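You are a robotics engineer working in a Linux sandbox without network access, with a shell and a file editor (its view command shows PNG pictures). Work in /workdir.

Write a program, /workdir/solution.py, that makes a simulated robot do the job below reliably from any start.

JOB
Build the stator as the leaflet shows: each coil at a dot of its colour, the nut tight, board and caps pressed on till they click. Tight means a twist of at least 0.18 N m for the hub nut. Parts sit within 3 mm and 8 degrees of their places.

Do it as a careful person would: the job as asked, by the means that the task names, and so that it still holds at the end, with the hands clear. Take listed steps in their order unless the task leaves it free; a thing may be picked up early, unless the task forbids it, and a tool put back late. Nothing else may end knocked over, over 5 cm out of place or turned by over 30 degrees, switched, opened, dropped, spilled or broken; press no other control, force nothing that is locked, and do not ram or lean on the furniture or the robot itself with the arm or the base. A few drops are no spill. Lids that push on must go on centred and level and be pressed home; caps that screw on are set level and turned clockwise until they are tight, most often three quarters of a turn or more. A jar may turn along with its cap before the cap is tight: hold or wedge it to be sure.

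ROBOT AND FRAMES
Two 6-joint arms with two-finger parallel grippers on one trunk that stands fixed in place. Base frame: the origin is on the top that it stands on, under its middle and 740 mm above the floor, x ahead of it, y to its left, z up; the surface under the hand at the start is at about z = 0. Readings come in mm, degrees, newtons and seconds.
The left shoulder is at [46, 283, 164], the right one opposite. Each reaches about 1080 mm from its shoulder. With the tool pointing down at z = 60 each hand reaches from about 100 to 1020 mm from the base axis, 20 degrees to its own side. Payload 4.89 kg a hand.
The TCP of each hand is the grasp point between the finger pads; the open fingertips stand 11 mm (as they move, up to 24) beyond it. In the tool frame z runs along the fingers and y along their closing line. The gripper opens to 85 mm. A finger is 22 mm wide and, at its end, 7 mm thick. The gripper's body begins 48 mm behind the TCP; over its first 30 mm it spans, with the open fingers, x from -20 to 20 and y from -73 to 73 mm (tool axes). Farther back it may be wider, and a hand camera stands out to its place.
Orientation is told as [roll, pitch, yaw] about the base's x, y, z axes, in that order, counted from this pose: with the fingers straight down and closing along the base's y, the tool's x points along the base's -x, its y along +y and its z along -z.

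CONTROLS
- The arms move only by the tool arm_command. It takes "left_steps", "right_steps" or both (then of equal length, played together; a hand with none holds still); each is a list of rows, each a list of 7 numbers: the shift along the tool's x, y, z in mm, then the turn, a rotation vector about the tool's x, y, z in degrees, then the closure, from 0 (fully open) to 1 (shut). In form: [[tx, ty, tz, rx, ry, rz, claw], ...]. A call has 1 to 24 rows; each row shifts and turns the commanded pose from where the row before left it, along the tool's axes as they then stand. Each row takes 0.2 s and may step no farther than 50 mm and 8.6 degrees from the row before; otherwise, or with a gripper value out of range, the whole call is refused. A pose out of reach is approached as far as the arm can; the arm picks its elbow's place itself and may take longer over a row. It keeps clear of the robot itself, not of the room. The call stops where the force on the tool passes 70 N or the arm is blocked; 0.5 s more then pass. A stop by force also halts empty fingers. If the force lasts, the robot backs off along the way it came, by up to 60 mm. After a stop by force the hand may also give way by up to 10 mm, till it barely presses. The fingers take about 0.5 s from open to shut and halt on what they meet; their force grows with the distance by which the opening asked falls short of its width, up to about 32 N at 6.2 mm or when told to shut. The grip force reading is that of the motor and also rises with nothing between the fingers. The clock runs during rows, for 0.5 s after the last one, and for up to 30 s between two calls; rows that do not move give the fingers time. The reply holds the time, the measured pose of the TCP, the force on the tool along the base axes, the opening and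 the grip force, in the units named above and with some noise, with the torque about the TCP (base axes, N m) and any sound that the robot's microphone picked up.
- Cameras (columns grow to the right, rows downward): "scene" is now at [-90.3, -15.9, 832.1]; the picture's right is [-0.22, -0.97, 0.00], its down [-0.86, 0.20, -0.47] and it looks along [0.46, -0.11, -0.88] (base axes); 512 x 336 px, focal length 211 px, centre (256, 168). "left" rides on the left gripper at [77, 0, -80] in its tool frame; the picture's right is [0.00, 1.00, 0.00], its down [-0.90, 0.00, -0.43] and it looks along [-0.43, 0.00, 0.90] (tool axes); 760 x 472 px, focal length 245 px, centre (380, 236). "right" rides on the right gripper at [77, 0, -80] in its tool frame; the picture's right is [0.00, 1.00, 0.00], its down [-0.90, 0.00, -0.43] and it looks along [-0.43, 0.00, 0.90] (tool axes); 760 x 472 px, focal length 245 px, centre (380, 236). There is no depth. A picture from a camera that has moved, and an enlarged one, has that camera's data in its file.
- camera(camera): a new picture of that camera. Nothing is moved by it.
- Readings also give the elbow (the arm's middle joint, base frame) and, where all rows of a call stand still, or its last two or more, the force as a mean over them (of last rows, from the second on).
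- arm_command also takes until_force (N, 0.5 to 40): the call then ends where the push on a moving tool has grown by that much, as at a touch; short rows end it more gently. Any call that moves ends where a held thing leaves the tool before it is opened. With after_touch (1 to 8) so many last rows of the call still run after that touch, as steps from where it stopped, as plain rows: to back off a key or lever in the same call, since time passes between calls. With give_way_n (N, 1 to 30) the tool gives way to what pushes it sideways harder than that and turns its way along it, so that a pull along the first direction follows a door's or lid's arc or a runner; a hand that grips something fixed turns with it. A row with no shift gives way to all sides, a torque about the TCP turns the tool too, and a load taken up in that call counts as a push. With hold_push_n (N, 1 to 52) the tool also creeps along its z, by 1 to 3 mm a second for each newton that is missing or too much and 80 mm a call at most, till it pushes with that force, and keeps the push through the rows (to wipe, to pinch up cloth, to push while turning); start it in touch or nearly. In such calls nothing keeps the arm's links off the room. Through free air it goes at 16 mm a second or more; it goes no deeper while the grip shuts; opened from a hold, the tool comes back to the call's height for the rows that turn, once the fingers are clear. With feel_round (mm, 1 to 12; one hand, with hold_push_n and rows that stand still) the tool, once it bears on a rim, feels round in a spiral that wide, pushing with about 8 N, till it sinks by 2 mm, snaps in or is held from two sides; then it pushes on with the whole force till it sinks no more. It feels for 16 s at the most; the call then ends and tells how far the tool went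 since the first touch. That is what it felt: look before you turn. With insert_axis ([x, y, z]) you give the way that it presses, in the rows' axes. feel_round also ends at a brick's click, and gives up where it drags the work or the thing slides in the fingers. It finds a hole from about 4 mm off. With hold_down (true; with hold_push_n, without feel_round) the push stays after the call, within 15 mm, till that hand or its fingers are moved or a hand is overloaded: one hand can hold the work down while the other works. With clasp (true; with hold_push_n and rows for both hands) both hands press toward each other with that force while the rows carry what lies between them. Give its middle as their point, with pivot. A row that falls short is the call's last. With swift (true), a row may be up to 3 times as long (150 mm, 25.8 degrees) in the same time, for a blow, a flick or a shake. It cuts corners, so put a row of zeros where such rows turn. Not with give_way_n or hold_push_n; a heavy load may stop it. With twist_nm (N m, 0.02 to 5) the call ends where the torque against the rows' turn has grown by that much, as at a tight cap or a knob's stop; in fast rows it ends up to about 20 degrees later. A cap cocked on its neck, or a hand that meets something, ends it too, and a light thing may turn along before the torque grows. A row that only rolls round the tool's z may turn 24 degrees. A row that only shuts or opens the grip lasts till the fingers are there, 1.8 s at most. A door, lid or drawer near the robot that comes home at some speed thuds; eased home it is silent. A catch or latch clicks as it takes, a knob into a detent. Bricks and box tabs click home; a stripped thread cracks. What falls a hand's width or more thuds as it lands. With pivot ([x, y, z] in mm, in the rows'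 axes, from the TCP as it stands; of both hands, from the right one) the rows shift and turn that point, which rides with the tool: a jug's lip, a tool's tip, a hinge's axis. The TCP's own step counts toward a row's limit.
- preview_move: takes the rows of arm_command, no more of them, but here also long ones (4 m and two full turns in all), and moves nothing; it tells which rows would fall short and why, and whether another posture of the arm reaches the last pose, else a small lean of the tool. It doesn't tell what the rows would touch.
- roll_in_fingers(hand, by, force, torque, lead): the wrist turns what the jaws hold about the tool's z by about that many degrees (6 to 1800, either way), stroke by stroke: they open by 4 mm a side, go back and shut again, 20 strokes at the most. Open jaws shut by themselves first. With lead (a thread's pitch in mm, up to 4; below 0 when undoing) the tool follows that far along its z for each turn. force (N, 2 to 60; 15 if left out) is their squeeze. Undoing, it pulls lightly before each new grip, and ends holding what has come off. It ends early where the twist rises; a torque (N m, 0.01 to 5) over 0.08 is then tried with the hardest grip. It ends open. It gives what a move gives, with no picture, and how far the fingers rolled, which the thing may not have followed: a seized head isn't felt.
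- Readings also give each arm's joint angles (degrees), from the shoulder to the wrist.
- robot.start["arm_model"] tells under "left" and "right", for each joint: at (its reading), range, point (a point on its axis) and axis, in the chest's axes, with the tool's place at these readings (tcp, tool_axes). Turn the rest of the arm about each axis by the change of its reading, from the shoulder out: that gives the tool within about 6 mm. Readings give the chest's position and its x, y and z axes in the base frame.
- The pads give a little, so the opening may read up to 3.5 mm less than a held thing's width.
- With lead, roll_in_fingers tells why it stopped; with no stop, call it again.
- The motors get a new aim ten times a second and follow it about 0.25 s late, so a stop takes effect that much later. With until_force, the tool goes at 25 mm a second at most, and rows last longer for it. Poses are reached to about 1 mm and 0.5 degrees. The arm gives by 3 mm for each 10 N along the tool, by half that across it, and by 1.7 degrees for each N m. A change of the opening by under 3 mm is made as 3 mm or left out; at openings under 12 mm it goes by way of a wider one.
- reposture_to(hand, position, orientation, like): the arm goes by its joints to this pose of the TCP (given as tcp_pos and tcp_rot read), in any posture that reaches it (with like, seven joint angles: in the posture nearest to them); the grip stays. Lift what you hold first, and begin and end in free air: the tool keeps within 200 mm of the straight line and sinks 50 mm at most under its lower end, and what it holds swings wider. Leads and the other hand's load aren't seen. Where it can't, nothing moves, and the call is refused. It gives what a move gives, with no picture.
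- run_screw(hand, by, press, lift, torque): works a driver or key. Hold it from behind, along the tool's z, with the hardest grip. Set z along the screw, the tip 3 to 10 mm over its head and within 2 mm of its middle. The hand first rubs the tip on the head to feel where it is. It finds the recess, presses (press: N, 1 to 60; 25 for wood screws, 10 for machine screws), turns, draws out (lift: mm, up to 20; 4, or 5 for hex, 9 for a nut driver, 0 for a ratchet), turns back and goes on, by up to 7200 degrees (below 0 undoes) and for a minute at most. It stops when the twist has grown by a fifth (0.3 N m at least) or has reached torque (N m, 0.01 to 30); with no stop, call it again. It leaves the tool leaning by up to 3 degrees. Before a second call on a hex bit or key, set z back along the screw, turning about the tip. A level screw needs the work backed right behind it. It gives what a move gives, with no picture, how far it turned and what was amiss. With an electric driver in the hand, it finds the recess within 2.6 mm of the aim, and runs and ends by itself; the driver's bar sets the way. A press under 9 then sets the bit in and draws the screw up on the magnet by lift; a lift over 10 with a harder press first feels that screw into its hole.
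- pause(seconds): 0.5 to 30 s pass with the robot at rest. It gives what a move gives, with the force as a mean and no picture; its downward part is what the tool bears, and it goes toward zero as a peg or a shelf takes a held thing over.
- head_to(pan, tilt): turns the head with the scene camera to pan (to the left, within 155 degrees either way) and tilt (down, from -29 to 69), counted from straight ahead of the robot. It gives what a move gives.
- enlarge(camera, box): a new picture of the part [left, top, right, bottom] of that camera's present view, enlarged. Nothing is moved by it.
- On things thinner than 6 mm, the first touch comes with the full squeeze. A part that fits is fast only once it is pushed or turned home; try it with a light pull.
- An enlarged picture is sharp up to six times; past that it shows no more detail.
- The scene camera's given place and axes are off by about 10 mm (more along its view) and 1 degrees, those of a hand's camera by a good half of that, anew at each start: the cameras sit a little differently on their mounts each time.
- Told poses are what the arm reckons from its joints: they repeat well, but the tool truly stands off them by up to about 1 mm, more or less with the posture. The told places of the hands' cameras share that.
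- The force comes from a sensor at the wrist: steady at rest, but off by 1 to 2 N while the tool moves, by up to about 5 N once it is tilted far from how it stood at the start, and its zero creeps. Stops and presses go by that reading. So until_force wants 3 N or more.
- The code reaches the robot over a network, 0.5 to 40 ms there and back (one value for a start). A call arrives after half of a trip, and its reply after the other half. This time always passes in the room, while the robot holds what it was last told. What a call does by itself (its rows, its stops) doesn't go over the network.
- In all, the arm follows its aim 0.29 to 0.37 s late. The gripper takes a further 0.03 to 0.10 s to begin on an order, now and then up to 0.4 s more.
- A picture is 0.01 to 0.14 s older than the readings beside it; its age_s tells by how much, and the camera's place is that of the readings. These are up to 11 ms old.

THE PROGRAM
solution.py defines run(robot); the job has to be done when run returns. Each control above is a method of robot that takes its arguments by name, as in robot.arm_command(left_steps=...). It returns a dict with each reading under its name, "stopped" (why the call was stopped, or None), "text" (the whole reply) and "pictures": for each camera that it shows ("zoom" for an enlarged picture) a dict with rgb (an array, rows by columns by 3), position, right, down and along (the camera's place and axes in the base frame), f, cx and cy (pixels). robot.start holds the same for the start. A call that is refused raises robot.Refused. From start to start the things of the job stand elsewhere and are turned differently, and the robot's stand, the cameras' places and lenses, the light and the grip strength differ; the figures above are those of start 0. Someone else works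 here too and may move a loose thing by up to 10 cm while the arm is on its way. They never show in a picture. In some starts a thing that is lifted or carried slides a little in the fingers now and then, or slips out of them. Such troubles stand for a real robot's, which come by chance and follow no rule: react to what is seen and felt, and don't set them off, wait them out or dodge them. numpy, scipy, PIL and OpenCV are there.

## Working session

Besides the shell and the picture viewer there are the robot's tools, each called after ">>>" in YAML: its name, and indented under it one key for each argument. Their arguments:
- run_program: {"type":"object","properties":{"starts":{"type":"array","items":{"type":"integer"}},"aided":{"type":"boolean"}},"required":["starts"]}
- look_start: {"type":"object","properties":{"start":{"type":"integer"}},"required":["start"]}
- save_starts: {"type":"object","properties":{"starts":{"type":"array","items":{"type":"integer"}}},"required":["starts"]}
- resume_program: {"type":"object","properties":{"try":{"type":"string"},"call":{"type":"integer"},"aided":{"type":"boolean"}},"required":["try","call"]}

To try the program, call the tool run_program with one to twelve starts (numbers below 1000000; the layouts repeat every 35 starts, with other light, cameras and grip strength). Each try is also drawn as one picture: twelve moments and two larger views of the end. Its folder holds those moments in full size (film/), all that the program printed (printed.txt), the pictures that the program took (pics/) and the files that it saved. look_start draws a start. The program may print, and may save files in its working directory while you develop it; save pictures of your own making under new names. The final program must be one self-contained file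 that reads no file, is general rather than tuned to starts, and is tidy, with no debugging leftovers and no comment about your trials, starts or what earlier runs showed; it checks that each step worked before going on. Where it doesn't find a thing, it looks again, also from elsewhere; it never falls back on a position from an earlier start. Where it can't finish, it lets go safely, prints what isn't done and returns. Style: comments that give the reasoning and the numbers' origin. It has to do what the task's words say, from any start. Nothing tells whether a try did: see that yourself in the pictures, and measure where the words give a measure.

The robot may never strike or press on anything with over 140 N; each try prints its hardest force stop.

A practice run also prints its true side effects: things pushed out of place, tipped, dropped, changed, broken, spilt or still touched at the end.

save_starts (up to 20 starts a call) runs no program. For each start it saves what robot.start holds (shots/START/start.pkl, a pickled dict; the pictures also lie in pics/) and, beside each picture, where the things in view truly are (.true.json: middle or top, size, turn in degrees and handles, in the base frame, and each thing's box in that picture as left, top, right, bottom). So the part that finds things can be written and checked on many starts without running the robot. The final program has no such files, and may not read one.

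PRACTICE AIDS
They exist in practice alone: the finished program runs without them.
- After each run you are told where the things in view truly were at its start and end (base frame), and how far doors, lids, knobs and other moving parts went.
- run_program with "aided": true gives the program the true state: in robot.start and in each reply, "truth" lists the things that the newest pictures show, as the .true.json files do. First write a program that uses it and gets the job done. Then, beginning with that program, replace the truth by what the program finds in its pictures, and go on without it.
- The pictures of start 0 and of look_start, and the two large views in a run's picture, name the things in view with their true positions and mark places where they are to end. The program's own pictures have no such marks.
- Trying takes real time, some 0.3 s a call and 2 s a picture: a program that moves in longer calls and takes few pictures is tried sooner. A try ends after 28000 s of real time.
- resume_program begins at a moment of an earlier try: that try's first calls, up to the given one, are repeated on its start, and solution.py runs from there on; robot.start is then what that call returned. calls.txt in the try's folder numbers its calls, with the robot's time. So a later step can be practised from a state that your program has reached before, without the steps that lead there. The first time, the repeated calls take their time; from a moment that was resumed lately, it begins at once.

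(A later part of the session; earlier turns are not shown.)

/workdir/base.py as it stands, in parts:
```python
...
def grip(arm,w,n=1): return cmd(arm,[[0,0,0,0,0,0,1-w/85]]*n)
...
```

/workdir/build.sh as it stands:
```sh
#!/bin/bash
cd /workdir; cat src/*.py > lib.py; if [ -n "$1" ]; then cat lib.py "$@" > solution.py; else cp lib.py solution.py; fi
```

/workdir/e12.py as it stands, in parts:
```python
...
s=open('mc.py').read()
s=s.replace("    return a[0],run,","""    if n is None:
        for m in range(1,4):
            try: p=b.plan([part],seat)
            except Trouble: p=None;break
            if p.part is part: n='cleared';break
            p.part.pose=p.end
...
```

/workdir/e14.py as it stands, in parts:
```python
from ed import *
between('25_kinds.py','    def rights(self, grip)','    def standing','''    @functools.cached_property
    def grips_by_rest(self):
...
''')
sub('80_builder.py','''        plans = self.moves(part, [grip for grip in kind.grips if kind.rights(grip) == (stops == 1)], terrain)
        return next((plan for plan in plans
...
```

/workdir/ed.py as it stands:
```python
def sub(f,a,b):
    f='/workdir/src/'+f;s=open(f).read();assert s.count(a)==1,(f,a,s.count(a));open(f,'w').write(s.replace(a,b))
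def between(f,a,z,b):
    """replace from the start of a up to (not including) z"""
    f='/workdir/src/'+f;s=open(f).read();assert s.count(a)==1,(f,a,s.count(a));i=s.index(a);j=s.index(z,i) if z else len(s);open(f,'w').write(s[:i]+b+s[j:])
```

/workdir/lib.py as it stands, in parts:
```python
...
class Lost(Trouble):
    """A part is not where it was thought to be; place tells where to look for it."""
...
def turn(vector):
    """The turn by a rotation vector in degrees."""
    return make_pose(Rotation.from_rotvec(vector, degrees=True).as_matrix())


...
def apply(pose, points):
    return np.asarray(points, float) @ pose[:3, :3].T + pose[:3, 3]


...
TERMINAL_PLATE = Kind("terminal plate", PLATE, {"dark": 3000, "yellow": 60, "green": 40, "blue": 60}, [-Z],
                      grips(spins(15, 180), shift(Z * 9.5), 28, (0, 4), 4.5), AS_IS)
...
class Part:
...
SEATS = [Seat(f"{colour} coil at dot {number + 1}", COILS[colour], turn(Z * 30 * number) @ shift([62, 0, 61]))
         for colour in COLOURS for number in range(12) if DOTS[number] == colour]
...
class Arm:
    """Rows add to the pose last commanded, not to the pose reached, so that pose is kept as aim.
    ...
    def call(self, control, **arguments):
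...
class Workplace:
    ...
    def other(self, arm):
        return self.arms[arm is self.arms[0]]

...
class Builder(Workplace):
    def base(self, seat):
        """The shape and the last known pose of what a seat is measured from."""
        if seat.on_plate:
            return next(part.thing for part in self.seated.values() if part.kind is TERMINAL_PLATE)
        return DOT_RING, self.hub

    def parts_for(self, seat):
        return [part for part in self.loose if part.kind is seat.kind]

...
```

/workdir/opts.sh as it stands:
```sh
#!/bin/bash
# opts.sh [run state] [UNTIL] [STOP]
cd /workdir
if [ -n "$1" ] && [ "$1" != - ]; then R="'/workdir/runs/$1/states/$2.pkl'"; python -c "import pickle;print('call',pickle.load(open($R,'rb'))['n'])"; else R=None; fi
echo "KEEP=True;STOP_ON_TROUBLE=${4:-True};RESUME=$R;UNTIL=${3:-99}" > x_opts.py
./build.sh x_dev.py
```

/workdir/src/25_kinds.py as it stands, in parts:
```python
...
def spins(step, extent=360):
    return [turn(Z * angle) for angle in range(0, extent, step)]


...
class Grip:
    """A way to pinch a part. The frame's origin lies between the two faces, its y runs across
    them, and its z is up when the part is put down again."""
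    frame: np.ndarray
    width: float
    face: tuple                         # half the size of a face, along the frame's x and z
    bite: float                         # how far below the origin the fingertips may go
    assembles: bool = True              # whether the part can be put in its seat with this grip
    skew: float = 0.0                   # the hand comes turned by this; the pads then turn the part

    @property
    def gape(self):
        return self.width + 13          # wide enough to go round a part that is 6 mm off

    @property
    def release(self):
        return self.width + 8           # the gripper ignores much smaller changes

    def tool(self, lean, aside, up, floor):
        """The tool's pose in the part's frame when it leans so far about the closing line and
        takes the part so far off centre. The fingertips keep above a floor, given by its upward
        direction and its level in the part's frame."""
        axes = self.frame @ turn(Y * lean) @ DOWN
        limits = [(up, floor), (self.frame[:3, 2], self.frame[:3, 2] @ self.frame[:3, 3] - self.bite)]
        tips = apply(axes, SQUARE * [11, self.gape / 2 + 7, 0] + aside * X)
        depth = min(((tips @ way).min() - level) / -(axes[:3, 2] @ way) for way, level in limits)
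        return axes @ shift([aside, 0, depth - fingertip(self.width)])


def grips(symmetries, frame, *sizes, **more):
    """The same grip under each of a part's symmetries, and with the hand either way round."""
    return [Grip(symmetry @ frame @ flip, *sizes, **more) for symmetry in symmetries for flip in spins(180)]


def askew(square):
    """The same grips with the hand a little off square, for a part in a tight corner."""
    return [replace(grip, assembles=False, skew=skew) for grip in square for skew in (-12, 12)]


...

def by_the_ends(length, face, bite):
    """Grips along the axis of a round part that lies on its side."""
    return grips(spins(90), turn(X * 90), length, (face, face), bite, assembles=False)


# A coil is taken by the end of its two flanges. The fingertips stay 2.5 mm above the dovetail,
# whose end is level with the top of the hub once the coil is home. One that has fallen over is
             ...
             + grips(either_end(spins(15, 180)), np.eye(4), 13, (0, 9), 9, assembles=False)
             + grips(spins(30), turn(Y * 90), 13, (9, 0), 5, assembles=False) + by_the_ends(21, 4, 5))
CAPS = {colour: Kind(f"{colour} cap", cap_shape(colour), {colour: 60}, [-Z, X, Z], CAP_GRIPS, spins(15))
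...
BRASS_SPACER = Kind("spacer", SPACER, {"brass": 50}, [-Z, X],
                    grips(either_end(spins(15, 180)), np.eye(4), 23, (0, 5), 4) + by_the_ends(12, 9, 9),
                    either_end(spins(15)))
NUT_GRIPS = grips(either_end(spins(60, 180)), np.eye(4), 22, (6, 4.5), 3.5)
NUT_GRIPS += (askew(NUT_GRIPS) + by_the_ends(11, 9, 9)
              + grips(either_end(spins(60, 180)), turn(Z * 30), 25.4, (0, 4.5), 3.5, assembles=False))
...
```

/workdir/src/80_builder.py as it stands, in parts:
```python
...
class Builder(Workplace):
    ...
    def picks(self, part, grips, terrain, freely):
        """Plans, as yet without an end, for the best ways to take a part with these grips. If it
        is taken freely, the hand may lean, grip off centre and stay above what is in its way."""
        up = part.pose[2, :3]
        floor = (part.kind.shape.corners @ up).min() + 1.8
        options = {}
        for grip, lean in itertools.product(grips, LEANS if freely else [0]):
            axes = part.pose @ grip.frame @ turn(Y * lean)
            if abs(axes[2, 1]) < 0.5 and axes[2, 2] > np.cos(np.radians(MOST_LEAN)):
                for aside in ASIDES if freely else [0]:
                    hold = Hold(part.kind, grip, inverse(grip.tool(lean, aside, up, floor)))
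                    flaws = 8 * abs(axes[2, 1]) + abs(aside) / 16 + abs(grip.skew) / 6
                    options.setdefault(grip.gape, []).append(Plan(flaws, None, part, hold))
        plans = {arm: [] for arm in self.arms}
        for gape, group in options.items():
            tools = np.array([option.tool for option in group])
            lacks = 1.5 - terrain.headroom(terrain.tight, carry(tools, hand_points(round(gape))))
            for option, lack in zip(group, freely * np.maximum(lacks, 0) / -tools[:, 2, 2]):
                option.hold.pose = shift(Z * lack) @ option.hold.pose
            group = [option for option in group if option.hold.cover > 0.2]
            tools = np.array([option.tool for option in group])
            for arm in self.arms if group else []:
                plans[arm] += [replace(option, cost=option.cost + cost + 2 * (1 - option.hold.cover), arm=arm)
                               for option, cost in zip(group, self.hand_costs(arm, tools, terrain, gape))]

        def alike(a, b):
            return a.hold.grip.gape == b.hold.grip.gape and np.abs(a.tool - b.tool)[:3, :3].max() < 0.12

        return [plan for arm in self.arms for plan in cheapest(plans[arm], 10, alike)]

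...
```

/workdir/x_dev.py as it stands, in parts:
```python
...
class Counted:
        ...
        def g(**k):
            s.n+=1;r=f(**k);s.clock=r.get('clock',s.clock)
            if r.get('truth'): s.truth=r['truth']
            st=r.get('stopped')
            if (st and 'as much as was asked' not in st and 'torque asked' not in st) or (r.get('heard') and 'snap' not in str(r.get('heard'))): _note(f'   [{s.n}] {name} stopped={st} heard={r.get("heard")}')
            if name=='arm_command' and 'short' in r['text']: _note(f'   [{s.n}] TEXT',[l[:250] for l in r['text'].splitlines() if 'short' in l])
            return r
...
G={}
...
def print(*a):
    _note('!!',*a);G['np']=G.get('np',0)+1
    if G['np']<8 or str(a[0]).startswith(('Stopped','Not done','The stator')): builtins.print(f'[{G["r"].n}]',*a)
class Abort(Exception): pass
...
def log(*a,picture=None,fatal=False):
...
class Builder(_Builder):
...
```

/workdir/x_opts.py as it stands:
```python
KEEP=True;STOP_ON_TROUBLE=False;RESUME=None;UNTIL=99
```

View /workdir/v/a.png

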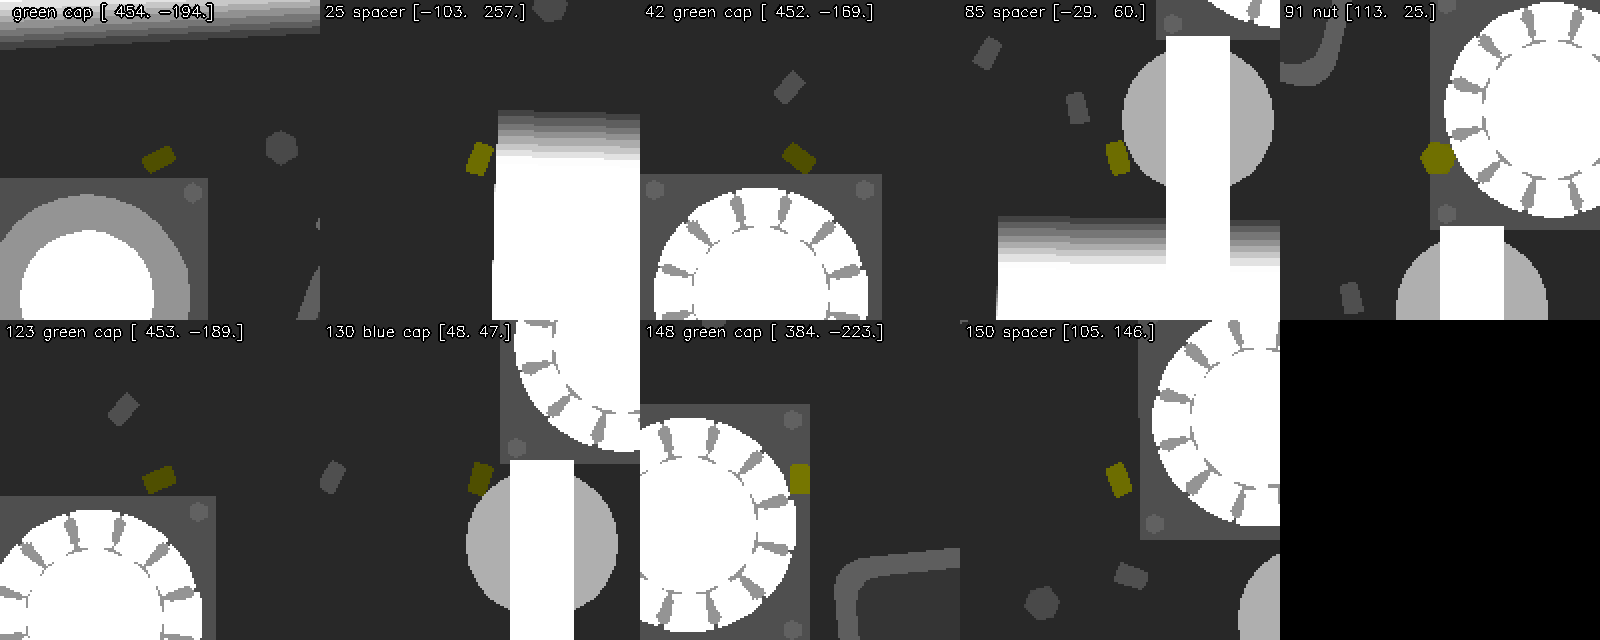

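```bash
cd /workdir; cat > e15.py <<'E'
from ed import *
between('25_kinds.py','def by_the_ends','# A coil is taken','''def by_the_ends(length, diameter):
    """Grips for a round part that lies on its side: along its axis or, where it lies aslant to a
    wall, from one rim to the other. Its chamfers take about 0.7 mm off that width."""
    radius = diameter / 2
    ways = grips(spins(90), turn(X * 90), length, (0.7 * radius, 0.7 * radius), 0.8 * radius, assembles=False)
    for angle, side in itertools.product((16, 32, 48, 64), (1, -1)):
        width, offset, _ = apply(turn(Z * -angle), [length, diameter, 0])
        ways += grips(spins(90), turn(X * 90) @ turn(Z * side * angle), width - 0.7, (abs(offset) / 2, 1),
                      0.8 * radius, assembles=False, risk=3)
    return ways


''')
sub('25_kinds.py','by_the_ends(21, 4, 5)','by_the_ends(21, 13)')
sub('25_kinds.py','by_the_ends(12, 9, 9)','by_the_ends(12, 23)')
sub('25_kinds.py','by_the_ends(11, 9, 9)','by_the_ends(11, 25.4)')
sub('25_kinds.py','''the pads then turn the part
''','''the pads then turn the part
    risk: float = 0.0                   # added to its cost, so that an unsure grip is a last resort
''')
sub('25_kinds.py','assembles=False, skew=skew)','assembles=False, skew=skew, risk=2)')
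sub('80_builder.py','abs(grip.skew) / 6','grip.risk')
E
python e15.py; ./build.sh; export OMP_NUM_THREADS=1;  python mc.py 160 way cap nut spacer | tail -12; python mc.py 120 foot cap | tail -12;  python dry.py '031_start61' '025*' '027*'
```

```text
FAIL (85, '031_start36', 'spacer', np.int64(1), array([-29.,  60.,  12.]))
FAIL (91, '031_start36', 'nut', np.int64(0), array([113.,  25.,  19.]))
FAIL (130, '031_start36', 'blue cap', np.int64(1), array([48., 47.,  7.]))
[(('cap', 0, 0), 21), (('cap', 0, 1), 12), (('cap', 1, 1), 15), (('cap', 1, 2), 22), (('cap', 1, None), 1), (('cap', 2, 2), 31), (('cap', 2, 3), 6), (('nut', 0, 0), 12), (('nut', 0, 1), 2), (('nut', 0, None), 1), (('nut', 1, 1), 8), (('nut', 1, 2), 5), (('spacer', 0, 0), 6), (('spacer', 1, 1), 12), (('spacer', 1, 2), 5), (('spacer', 1, None), 1)] time [0.53 1.72 3.86]
FAIL (43, '030_start49', 'green cap', np.int64(1), array([45., 90.,  7.]))
[(('cap', 0, 0), 11), (('cap', 0, 1), 24), (('cap', 1, 1), 14), (('cap', 1, 2), 25), (('cap', 1, None), 1), (('cap', 2, 2), 35), (('cap', 2, 3), 10)] time [1.01 1.95 4.36]
start61 11s {'rows': 2100, 'relay coil': 1, 'relay cap': 3} FAIL [] {}
start40 10s {'rows': 1816, 'relay cap': 4} FAIL [] {}
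start41 13s {'rows': 1878, 'relay cap': 5} FAIL [] {}
start42 7s {'rows': 1804, 'relay cap': 3} FAIL [] {}
start43 12s {'rows': 1953, 'relay coil': 1, 'relay cap': 4} FAIL [] {}
start44 15s {'rows': 1816, 'relay cap': 5} FAIL [] {}
start45 13s {'rows': 1870, 'relay cap': 4} FAIL [] {}
start46 13s {'rows': 2076, 'relay coil': 2, 'relay cap': 4} FAIL [] {}
start47 8s {'rows': 1752, 'relay cap': 3} FAIL [] {}
start48 7s {'rows': 1685, 'relay cap': 1} FAIL [] {}
start49 14s {'rows': 1746, 'relay board': 1, 'relay cap': 4} FAIL [] {}
start50 16s {'rows': 1965, 'relay coil': 1, 'relay cap': 5} FAIL ['blue coil at dot 12'] {'the blue coil was not found': 1}
start51 8s {'rows': 1769, 'relay coil': 1, 'relay cap': 2} FAIL [] {}
start1 13s {'rows': 2140, 'relay board': 1, 'relay cap': 4} FAIL [] {}
start52 9s {'rows': 1830, 'relay cap': 3} FAIL [] {}
start53 16s {'rows': 1858, 'relay cap': 5} FAIL [] {}
start54 17s {'rows': 2112, 'relay coil': 1, 'relay cap': 5} FAIL [] {}
start55 9s {'rows': 1634, 'relay cap': 3} FAIL [] {}
start67 17s {'rows': 1868, 'relay spacer': 1, 'relay cap': 5} FAIL ['nut'] {'the nut was not found': 1}
```

```bash
cd /workdir; cat >> x_dev.py <<'E'
# ---- stress: let go of parts on the way (dev only) ----
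if globals().get('DROP'):
    _follow=Arm.follow;_pick=Builder.pick;_fill=Builder.fill
    def pick(s,plan):
        _pick(s,plan);g=G.setdefault('dice',np.random.default_rng(int(abs(G['r'].start['left_tcp_pos'][0])*1000+G['b'].arms[0].gains[0]*1e5)+globals().get('SEED',0)))
        G['drop']=G.get('quota',0)>0 and g.uniform()<DROP
    def follow(a,poses,**o):
        if G.get('drop') and a.hold and len(poses)>6 and not o:
            G['drop']=False;G['quota']-=1;k=int(G['dice'].integers(4,min(len(poses),22)));ps=poses[:k+2]
            rows=a.rows(ps);name=a.hold.kind.name;a.opening_asked=a.hold.grip.width+12
            for r in list(rows.values())[0][k:]: r[6]=1-a.opening_asked/85
            a.call('arm_command',**rows);a.aim=a.pose;a.hold=None;log('DROPPED',name,a.pose[:3,3].round())
            raise Lost(f"the {name} has left the fingers",a.pose[:3,3])
        return _follow(a,poses,**o)
    def fill(s,seat):
        G['quota']=1
        try: _fill(s,seat)
        except Trouble as e:
            print('FAILED',e);G['fails']=G.get('fails',0)+1
            if seat.kind is TERMINAL_PLATE or G['fails']>2 or any(a.hold for a in s.arms): raise
            s.seated[seat]=Part(seat.kind,s.base(seat)[1]@seat.place)
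            if sum(p.kind is seat.kind for p in s.loose)>sum(x.kind is seat.kind and x not in s.seated for x in SEATS): s.loose.remove(s.parts_for(seat)[0])
    Arm.follow=follow;Builder.pick=pick;Builder.fill=fill
E
sed -i "s/if G\['np'\]<8 or str(a\[0\]).startswith(('Stopped'/if G['np']<3 or str(a[0]).startswith(('FAILED','Stopped'/" x_dev.py
./opts.sh - - 99 False; echo "DROP=0.7" >> x_opts.py; python -c "import solution"
```

```text
(no output)
```

>>> run_program:
  starts: [75,76,77,78,79,80]
  aided: true

```text
start 75: the program ran to its end; ended at 3332 s after 1220 calls; force stops 0; side effects: none; picture: runs/032_start75/film.png
truly, at the start (base frame, mm): yellow coil segment middle [322.0, 290.0, 28.0], turned 154.0 degrees; yellow coil segment middle [287.0, -241.0, 28.0], turned -168.0 degrees; green coil segment middle [363.0, 197.0, 28.0], turned 157.0 degrees; green coil segment middle [226.0, -323.0, 28.0], turned -172.0 degrees; blue coil segment middle [267.0, 161.0, 28.0], turned 160.0 degrees; blue coil segment middle [311.0, -379.0, 28.0], turned -169.0 degrees; yellow coil segment middle [335.0, 132.0, 28.0], turned 156.0 degrees; yellow coil segment middle [238.0, -392.0, 28.0], turned -173.0 degrees; green coil segment middle [390.0, 261.0, 28.0], turned 159.0 degrees; green coil segment middle [214.0, -254.0, 28.0], turned -170.0 degrees; blue coil segment middle [295.0, 226.0, 28.0], turned 155.0 degrees; blue coil segment middle [299.0, -310.0, 28.0], turned -167.0 degrees; terminal plate middle [527.0, 267.0, 7.0], turned -71.0 degrees; brass spacer middle [481.0, -128.0, 6.0], turned 42.0 degrees; hall board middle [499.0, 57.0, 7.0], turned -95.0 degrees; yellow terminal cap middle [529.0, -193.0, 7.0], turned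 -130.0 degrees
truly, at the end (base frame, mm): yellow coil segment middle [296.0, -70.0, 61.0], turned -151.0 degrees; yellow coil segment middle [404.0, -10.0, 61.0], turned 29.0 degrees; green coil segment middle [352.0, 21.0, 61.0], turned 89.0 degrees; green coil segment middle [318.0, -92.0, 61.0], turned -121.0 degrees; blue coil segment middle [380.0, -94.0, 61.0], turned -61.0 degrees; blue coil segment middle [402.0, -72.0, 61.0], turned -31.0 degrees; yellow coil segment middle [289.0, -39.0, 61.0], turned 179.0 degrees; yellow coil segment middle [412.0, -41.0, 61.0], turned -1.0 degrees; green coil segment middle [349.0, -101.0, 61.0], turned -91.0 degrees; green coil segment middle [382.0, 13.0, 61.0], turned 59.0 degrees; blue coil segment middle [320.0, 14.0, 61.0], turned 119.0 degrees; blue coil segment middle [297.0, -8.0, 61.0], turned 149.0 degrees; terminal plate middle [350.0, -40.0, 80.0], turned 179.0 degrees; brass spacer middle [350.0, -40.0, 93.0], turned 40.0 degrees; hall board middle [381.0, -41.0, 85.0], turned 179.0 degrees; yellow terminal cap middle [330.0, -10.0, 87.0], turned 42.0 degrees
[75] the yellow coil has left the fingers
[112] the yellow coil has left the fingers
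[1036] FAILED the hall board could not be put in
[1220] The stator is built.

start 76: the program ran to its end; ended at 3422 s after 1284 calls; force stops 0; side effects: none; picture: runs/032_start76/film.png
truly, at the start (base frame, mm): yellow coil segment middle [265.0, 288.0, 28.0], turned 162.0 degrees; yellow coil segment middle [315.0, -245.0, 28.0], turned 173.0 degrees; green coil segment middle [319.0, 201.0, 28.0], turned 165.0 degrees; green coil segment middle [231.0, -303.0, 28.0], turned 169.0 degrees; blue coil segment middle [229.0, 152.0, 28.0], turned 168.0 degrees; blue coil segment middle [294.0, -383.0, 28.0], turned 172.0 degrees; yellow coil segment middle [301.0, 133.0, 28.0], turned 164.0 degrees; yellow coil segment middle [220.0, -372.0, 28.0], turned 168.0 degrees; green coil segment middle [337.0, 269.0, 28.0], turned 167.0 degrees; green coil segment middle [242.0, -234.0, 28.0], turned 171.0 degrees; blue coil segment middle [247.0, 220.0, 28.0], turned 163.0 degrees; blue coil segment middle [305.0, -314.0, 28.0], turned 174.0 degrees; terminal plate middle [483.0, 138.0, 7.0], turned -164.0 degrees; brass spacer middle [486.0, 31.0, 6.0], turned -124.0 degrees; hall board middle [498.0, 262.0, 7.0], turned 165.0 degrees; yellow terminal cap middle [488.0, -314.0, 7.0], turned -88.0 degrees
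truly, at the end (base frame, mm): yellow coil segment middle [403.0, -10.0, 61.0], turned 30.0 degrees; yellow coil segment middle [289.0, -40.0, 61.0], turned 179.0 degrees; green coil segment middle [350.0, -103.0, 61.0], turned -90.0 degrees; green coil segment middle [350.0, 21.0, 61.0], turned 90.0 degrees; blue coil segment middle [319.0, 13.0, 61.0], turned 119.0 degrees; blue coil segment middle [403.0, -71.0, 61.0], turned -30.0 degrees; yellow coil segment middle [296.0, -70.0, 61.0], turned -151.0 degrees; yellow coil segment middle [411.0, -40.0, 61.0], turned 0.0 degrees; green coil segment middle [381.0, 13.0, 61.0], turned 60.0 degrees; green coil segment middle [319.0, -93.0, 61.0], turned -121.0 degrees; blue coil segment middle [380.0, -94.0, 61.0], turned -60.0 degrees; blue coil segment middle [297.0, -10.0, 61.0], turned 149.0 degrees; terminal plate middle [350.0, -40.0, 80.0], turned -180.0 degrees; brass spacer middle [350.0, -40.0, 93.0], turned -54.0 degrees; hall board middle [381.0, -40.0, 83.0], turned -180.0 degrees; yellow terminal cap middle [330.0, -11.0, 87.0], turned 109.0 degrees
[76] the yellow coil has left the fingers
[109] the yellow coil has left the fingers
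[1284] The stator is built.

start 77: the program ran to its end; ended at 2786 s after 989 calls; force stops 0; side effects: none; picture: runs/032_start77/film.png
truly, at the start (base frame, mm): yellow coil segment middle [303.0, -142.0, 28.0], turned 161.0 degrees; green coil segment middle [301.0, 302.0, 28.0], turned 172.0 degrees; green coil segment middle [208.0, -181.0, 28.0], turned 157.0 degrees; blue coil segment middle [217.0, 243.0, 28.0], turned 175.0 degrees; blue coil segment middle [252.0, -273.0, 28.0], turned 160.0 degrees; yellow coil segment middle [291.0, 232.0, 28.0], turned 171.0 degrees; yellow coil segment middle [183.0, -246.0, 28.0], turned 156.0 degrees; green coil segment middle [311.0, 371.0, 28.0], turned 174.0 degrees; green coil segment middle [234.0, -115.0, 28.0], turned 159.0 degrees; blue coil segment middle [278.0, -207.0, 28.0], turned 162.0 degrees; terminal plate middle [483.0, 198.0, 7.0], turned 158.0 degrees; brass spacer middle [490.0, -1.0, 6.0], turned 177.0 degrees; hall board middle [530.0, 327.0, 7.0], turned 151.0 degrees; yellow terminal cap middle [409.0, -232.0, 7.0], turned -92.0 degrees; green terminal cap middle [408.0, -96.0, 7.0], turned 65.0 degrees; blue terminal cap middle [544.0, -155.0, 7.0], turned 60.0 degrees
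truly, at the end (base frame, mm): yellow coil segment middle [411.0, 60.0, 61.0], turned 0.0 degrees; yellow coil segment middle [403.0, 91.0, 61.0], turned 32.0 degrees; green coil segment middle [319.0, 6.0, 61.0], turned -119.0 degrees; green coil segment middle [380.0, 114.0, 61.0], turned 60.0 degrees; blue coil segment middle [380.0, 6.0, 61.0], turned -60.0 degrees; blue coil segment middle [319.0, 114.0, 61.0], turned 120.0 degrees; yellow coil segment middle [289.0, 60.0, 61.0], turned 180.0 degrees; yellow coil segment middle [297.0, 29.0, 61.0], turned -150.0 degrees; green coil segment middle [350.0, 122.0, 61.0], turned 90.0 degrees; green coil segment middle [350.0, -1.0, 61.0], turned -90.0 degrees; blue coil segment middle [297.0, 91.0, 61.0], turned 150.0 degrees; blue coil segment middle [403.0, 30.0, 61.0], turned -30.0 degrees; terminal plate middle [350.0, 65.0, 111.0], turned 179.0 degrees; brass spacer middle [490.0, -1.0, 6.0], turned 177.0 degrees; hall board middle [530.0, 327.0, 7.0], turned 151.0 degrees
[76] the yellow coil has left the fingers
[118] the yellow coil has left the fingers
[985] FAILED the terminal plate could not be put in
[985] Stopped: the terminal plate could not be put in
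[989] Not done: terminal plate, spacer, nut, hall board, blue cap, green cap, yellow cap

start 78: the program ran to its end; ended at 9087 s after 2454 calls; force stops 0; side effects: none; picture: runs/032_start78/film.png
truly, at the start (base frame, mm): yellow coil segment middle [151.0, 192.0, 28.0], turned -173.0 degrees; yellow coil segment middle [251.0, -290.0, 28.0], turned -149.0 degrees; green coil segment middle [235.0, 136.0, 28.0], turned -170.0 degrees; green coil segment middle [220.0, -387.0, 28.0], turned -153.0 degrees; blue coil segment middle [175.0, 54.0, 28.0], turned -167.0 degrees; blue coil segment middle [319.0, -413.0, 28.0], turned -150.0 degrees; yellow coil segment middle [247.0, 67.0, 28.0], turned -171.0 degrees; yellow coil segment middle [254.0, -449.0, 28.0], turned -154.0 degrees; green coil segment middle [223.0, 205.0, 28.0], turned -168.0 degrees; green coil segment middle [186.0, -326.0, 28.0], turned -151.0 degrees; blue coil segment middle [163.0, 123.0, 28.0], turned -172.0 degrees; blue coil segment middle [285.0, -351.0, 28.0], turned -148.0 degrees; terminal plate middle [416.0, 99.0, 7.0], turned -20.0 degrees; hall board middle [401.0, 219.0, 7.0], turned -46.0 degrees; yellow terminal cap middle [477.0, -282.0, 7.0], turned -94.0 degrees; green terminal cap middle [430.0, -191.0, 7.0], turned 166.0 degrees
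truly, at the end (base frame, mm): yellow coil segment middle [289.0, -90.0, 61.0], turned 180.0 degrees; yellow coil segment middle [297.0, -121.0, 61.0], turned -151.0 degrees; green coil segment middle [348.0, -28.0, 61.0], turned 93.0 degrees; green coil segment middle [380.0, -37.0, 61.0], turned 61.0 degrees; blue coil segment middle [297.0, -59.0, 61.0], turned 151.0 degrees; blue coil segment middle [403.0, -120.0, 61.0], turned -29.0 degrees; yellow coil segment middle [403.0, -59.0, 61.0], turned 29.0 degrees; yellow coil segment middle [411.0, -90.0, 61.0], turned 0.0 degrees; green coil segment middle [320.0, -143.0, 61.0], turned -119.0 degrees; green coil segment middle [351.0, -151.0, 61.0], turned -89.0 degrees; blue coil segment middle [319.0, -37.0, 61.0], turned 120.0 degrees; blue coil segment middle [381.0, -143.0, 61.0], turned -60.0 degrees; terminal plate middle [350.0, -90.0, 80.0], turned -180.0 degrees; brass spacer middle [349.0, -90.0, 93.0], turned -141.0 degrees; hall board middle [433.0, 71.0, 7.0], turned 59.0 degrees; yellow terminal cap middle [329.0, -60.0, 87.0], turned 54.0 degrees
[169] the yellow coil has left the fingers
[326] the yellow coil has left the fingers
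[1678] FAILED the nut could not be put in
solution.py:971: RuntimeWarning: invalid value encountered in sqrt
  fits.append((np.sqrt(both[0][0] * both[1][0]) / (1 + (miss / 4) ** 2), make_pose(both[0][1][:3, :3], middle)))
[2138] FAILED the hall board could not be put in
[2454] The stator is built.

start 79: the program ran to its end; ended at 2287 s after 875 calls; force stops 0; side effects: none; picture: runs/032_start79/film.png
truly, at the start (base frame, mm): yellow coil segment middle [247.0, 387.0, 28.0], turned 156.0 degrees; yellow coil segment middle [212.0, -68.0, 28.0], turned -157.0 degrees; green coil segment middle [291.0, 295.0, 28.0], turned 159.0 degrees; green coil segment middle [168.0, -160.0, 28.0], turned -161.0 degrees; blue coil segment middle [196.0, 257.0, 28.0], turned 162.0 degrees; blue coil segment middle [262.0, -198.0, 28.0], turned -158.0 degrees; yellow coil segment middle [265.0, 230.0, 28.0], turned 158.0 degrees; yellow coil segment middle [193.0, -225.0, 28.0], turned -162.0 degrees; green coil segment middle [316.0, 360.0, 28.0], turned 161.0 degrees; green coil segment middle [143.0, -94.0, 28.0], turned -159.0 degrees; blue coil segment middle [222.0, 322.0, 28.0], turned 157.0 degrees; blue coil segment middle [237.0, -133.0, 28.0], turned -156.0 degrees; terminal plate middle [516.0, 408.0, 7.0], turned 170.0 degrees; brass spacer middle [442.0, 186.0, 6.0], turned 83.0 degrees; hall board middle [420.0, 232.0, 7.0], turned 97.0 degrees; yellow terminal cap middle [479.0, -198.0, 7.0], turned -165.0 degrees
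truly, at the end (base frame, mm): yellow coil segment middle [412.0, 60.0, 61.0], turned 0.0 degrees; yellow coil segment middle [289.0, 60.0, 61.0], turned -180.0 degrees; green coil segment middle [320.0, 7.0, 61.0], turned -120.0 degrees; green coil segment middle [350.0, -1.0, 61.0], turned -90.0 degrees; blue coil segment middle [404.0, 29.0, 61.0], turned -29.0 degrees; blue coil segment middle [380.0, 7.0, 61.0], turned -61.0 degrees; yellow coil segment middle [297.0, 30.0, 61.0], turned -150.0 degrees; yellow coil segment middle [403.0, 91.0, 61.0], turned 30.0 degrees; green coil segment middle [351.0, 121.0, 61.0], turned 90.0 degrees; green coil segment middle [381.0, 113.0, 61.0], turned 60.0 degrees; blue coil segment middle [320.0, 113.0, 61.0], turned 120.0 degrees; blue coil segment middle [297.0, 91.0, 61.0], turned 150.0 degrees; terminal plate middle [351.0, 60.0, 80.0], turned 180.0 degrees; brass spacer middle [350.0, 60.0, 93.0], turned -159.0 degrees; hall board middle [382.0, 60.0, 83.0], turned 180.0 degrees; yellow terminal cap middle [330.0, 90.0, 87.0], turned 76.0 degrees
[76] the yellow coil has left the fingers
[99] the yellow coil at dot 2 stops 3 mm above its seat
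[875] The stator is built.

start 80: the program ran to its end; ended at 3050 s after 1093 calls; force stops 0; side effects: none; picture: runs/032_start80/film.png
truly, at the start (base frame, mm): yellow coil segment middle [281.0, -283.0, 28.0], turned 10.0 degrees; yellow coil segment middle [278.0, 189.0, 28.0], turned 33.0 degrees; green coil segment middle [193.0, -232.0, 28.0], turned 13.0 degrees; green coil segment middle [305.0, 287.0, 28.0], turned 29.0 degrees; blue coil segment middle [250.0, -147.0, 28.0], turned 16.0 degrees; blue coil segment middle [205.0, 308.0, 28.0], turned 32.0 degrees; yellow coil segment middle [178.0, -163.0, 28.0], turned 12.0 degrees; yellow coil segment middle [268.0, 347.0, 28.0], turned 28.0 degrees; green coil segment middle [209.0, -300.0, 28.0], turned 15.0 degrees; green coil segment middle [341.0, 227.0, 28.0], turned 31.0 degrees; blue coil segment middle [265.0, -215.0, 28.0], turned 11.0 degrees; blue coil segment middle [242.0, 249.0, 28.0], turned 34.0 degrees; terminal plate middle [16.0, -147.0, 7.0], turned -11.0 degrees; hall board middle [-53.0, -253.0, 7.0], turned -110.0 degrees; stator hub middle [150.0, 40.0, 63.0], turned 0.0 degrees; segment tray middle [232.0, -223.0, 9.0], turned 103.0 degrees
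truly, at the end (base frame, mm): yellow coil segment middle [96.0, 10.0, 61.0], turned -150.0 degrees; yellow coil segment middle [211.0, 39.0, 61.0], turned 0.0 degrees; green coil segment middle [119.0, -13.0, 61.0], turned -121.0 degrees; green coil segment middle [149.0, 101.0, 61.0], turned 90.0 degrees; blue coil segment middle [118.0, 93.0, 61.0], turned 123.0 degrees; blue coil segment middle [181.0, -13.0, 61.0], turned -58.0 degrees; yellow coil segment middle [203.0, 70.0, 61.0], turned 30.0 degrees; yellow coil segment middle [89.0, 39.0, 61.0], turned 180.0 degrees; green coil segment middle [180.0, 93.0, 61.0], turned 60.0 degrees; green coil segment middle [150.0, -22.0, 61.0], turned -90.0 degrees; blue coil segment middle [203.0, 10.0, 61.0], turned -30.0 degrees; blue coil segment middle [97.0, 71.0, 61.0], turned 149.0 degrees; terminal plate middle [150.0, 40.0, 80.0], turned 0.0 degrees; brass spacer middle [150.0, 40.0, 93.0], turned 58.0 degrees; hall board middle [119.0, 40.0, 83.0], turned 0.0 degrees; yellow terminal cap middle [171.0, 11.0, 87.0], turned 94.0 degrees
[82] the yellow coil has left the fingers
[129] the yellow coil has left the fingers
[1093] The stator is built.
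```

```bash
cd /workdir; wc -l src/*.py; ls runs | tail -20; cat x_opts.py
```

```text
   101 src/10_head.py
     4 src/15_log.py
   179 src/20_shapes.py
   212 src/25_kinds.py
   269 src/30_view.py
   141 src/35_fixtures.py
   114 src/37_parts.py
   144 src/40_body.py
   167 src/50_room.py
   152 src/60_arm.py
   262 src/70_workplace.py
   458 src/80_builder.py
  2203 total
030_start54
030_start67
031_start36
031_start56
031_start57
031_start58
031_start59
031_start60
031_start61
031_start62
031_start63
031_start64
031_start65
031_start66
032_start75
032_start76
032_start77
032_start78
032_start79
032_start80
KEEP=True;STOP_ON_TROUBLE=False;RESUME=None;UNTIL=99
DROP=0.7
```

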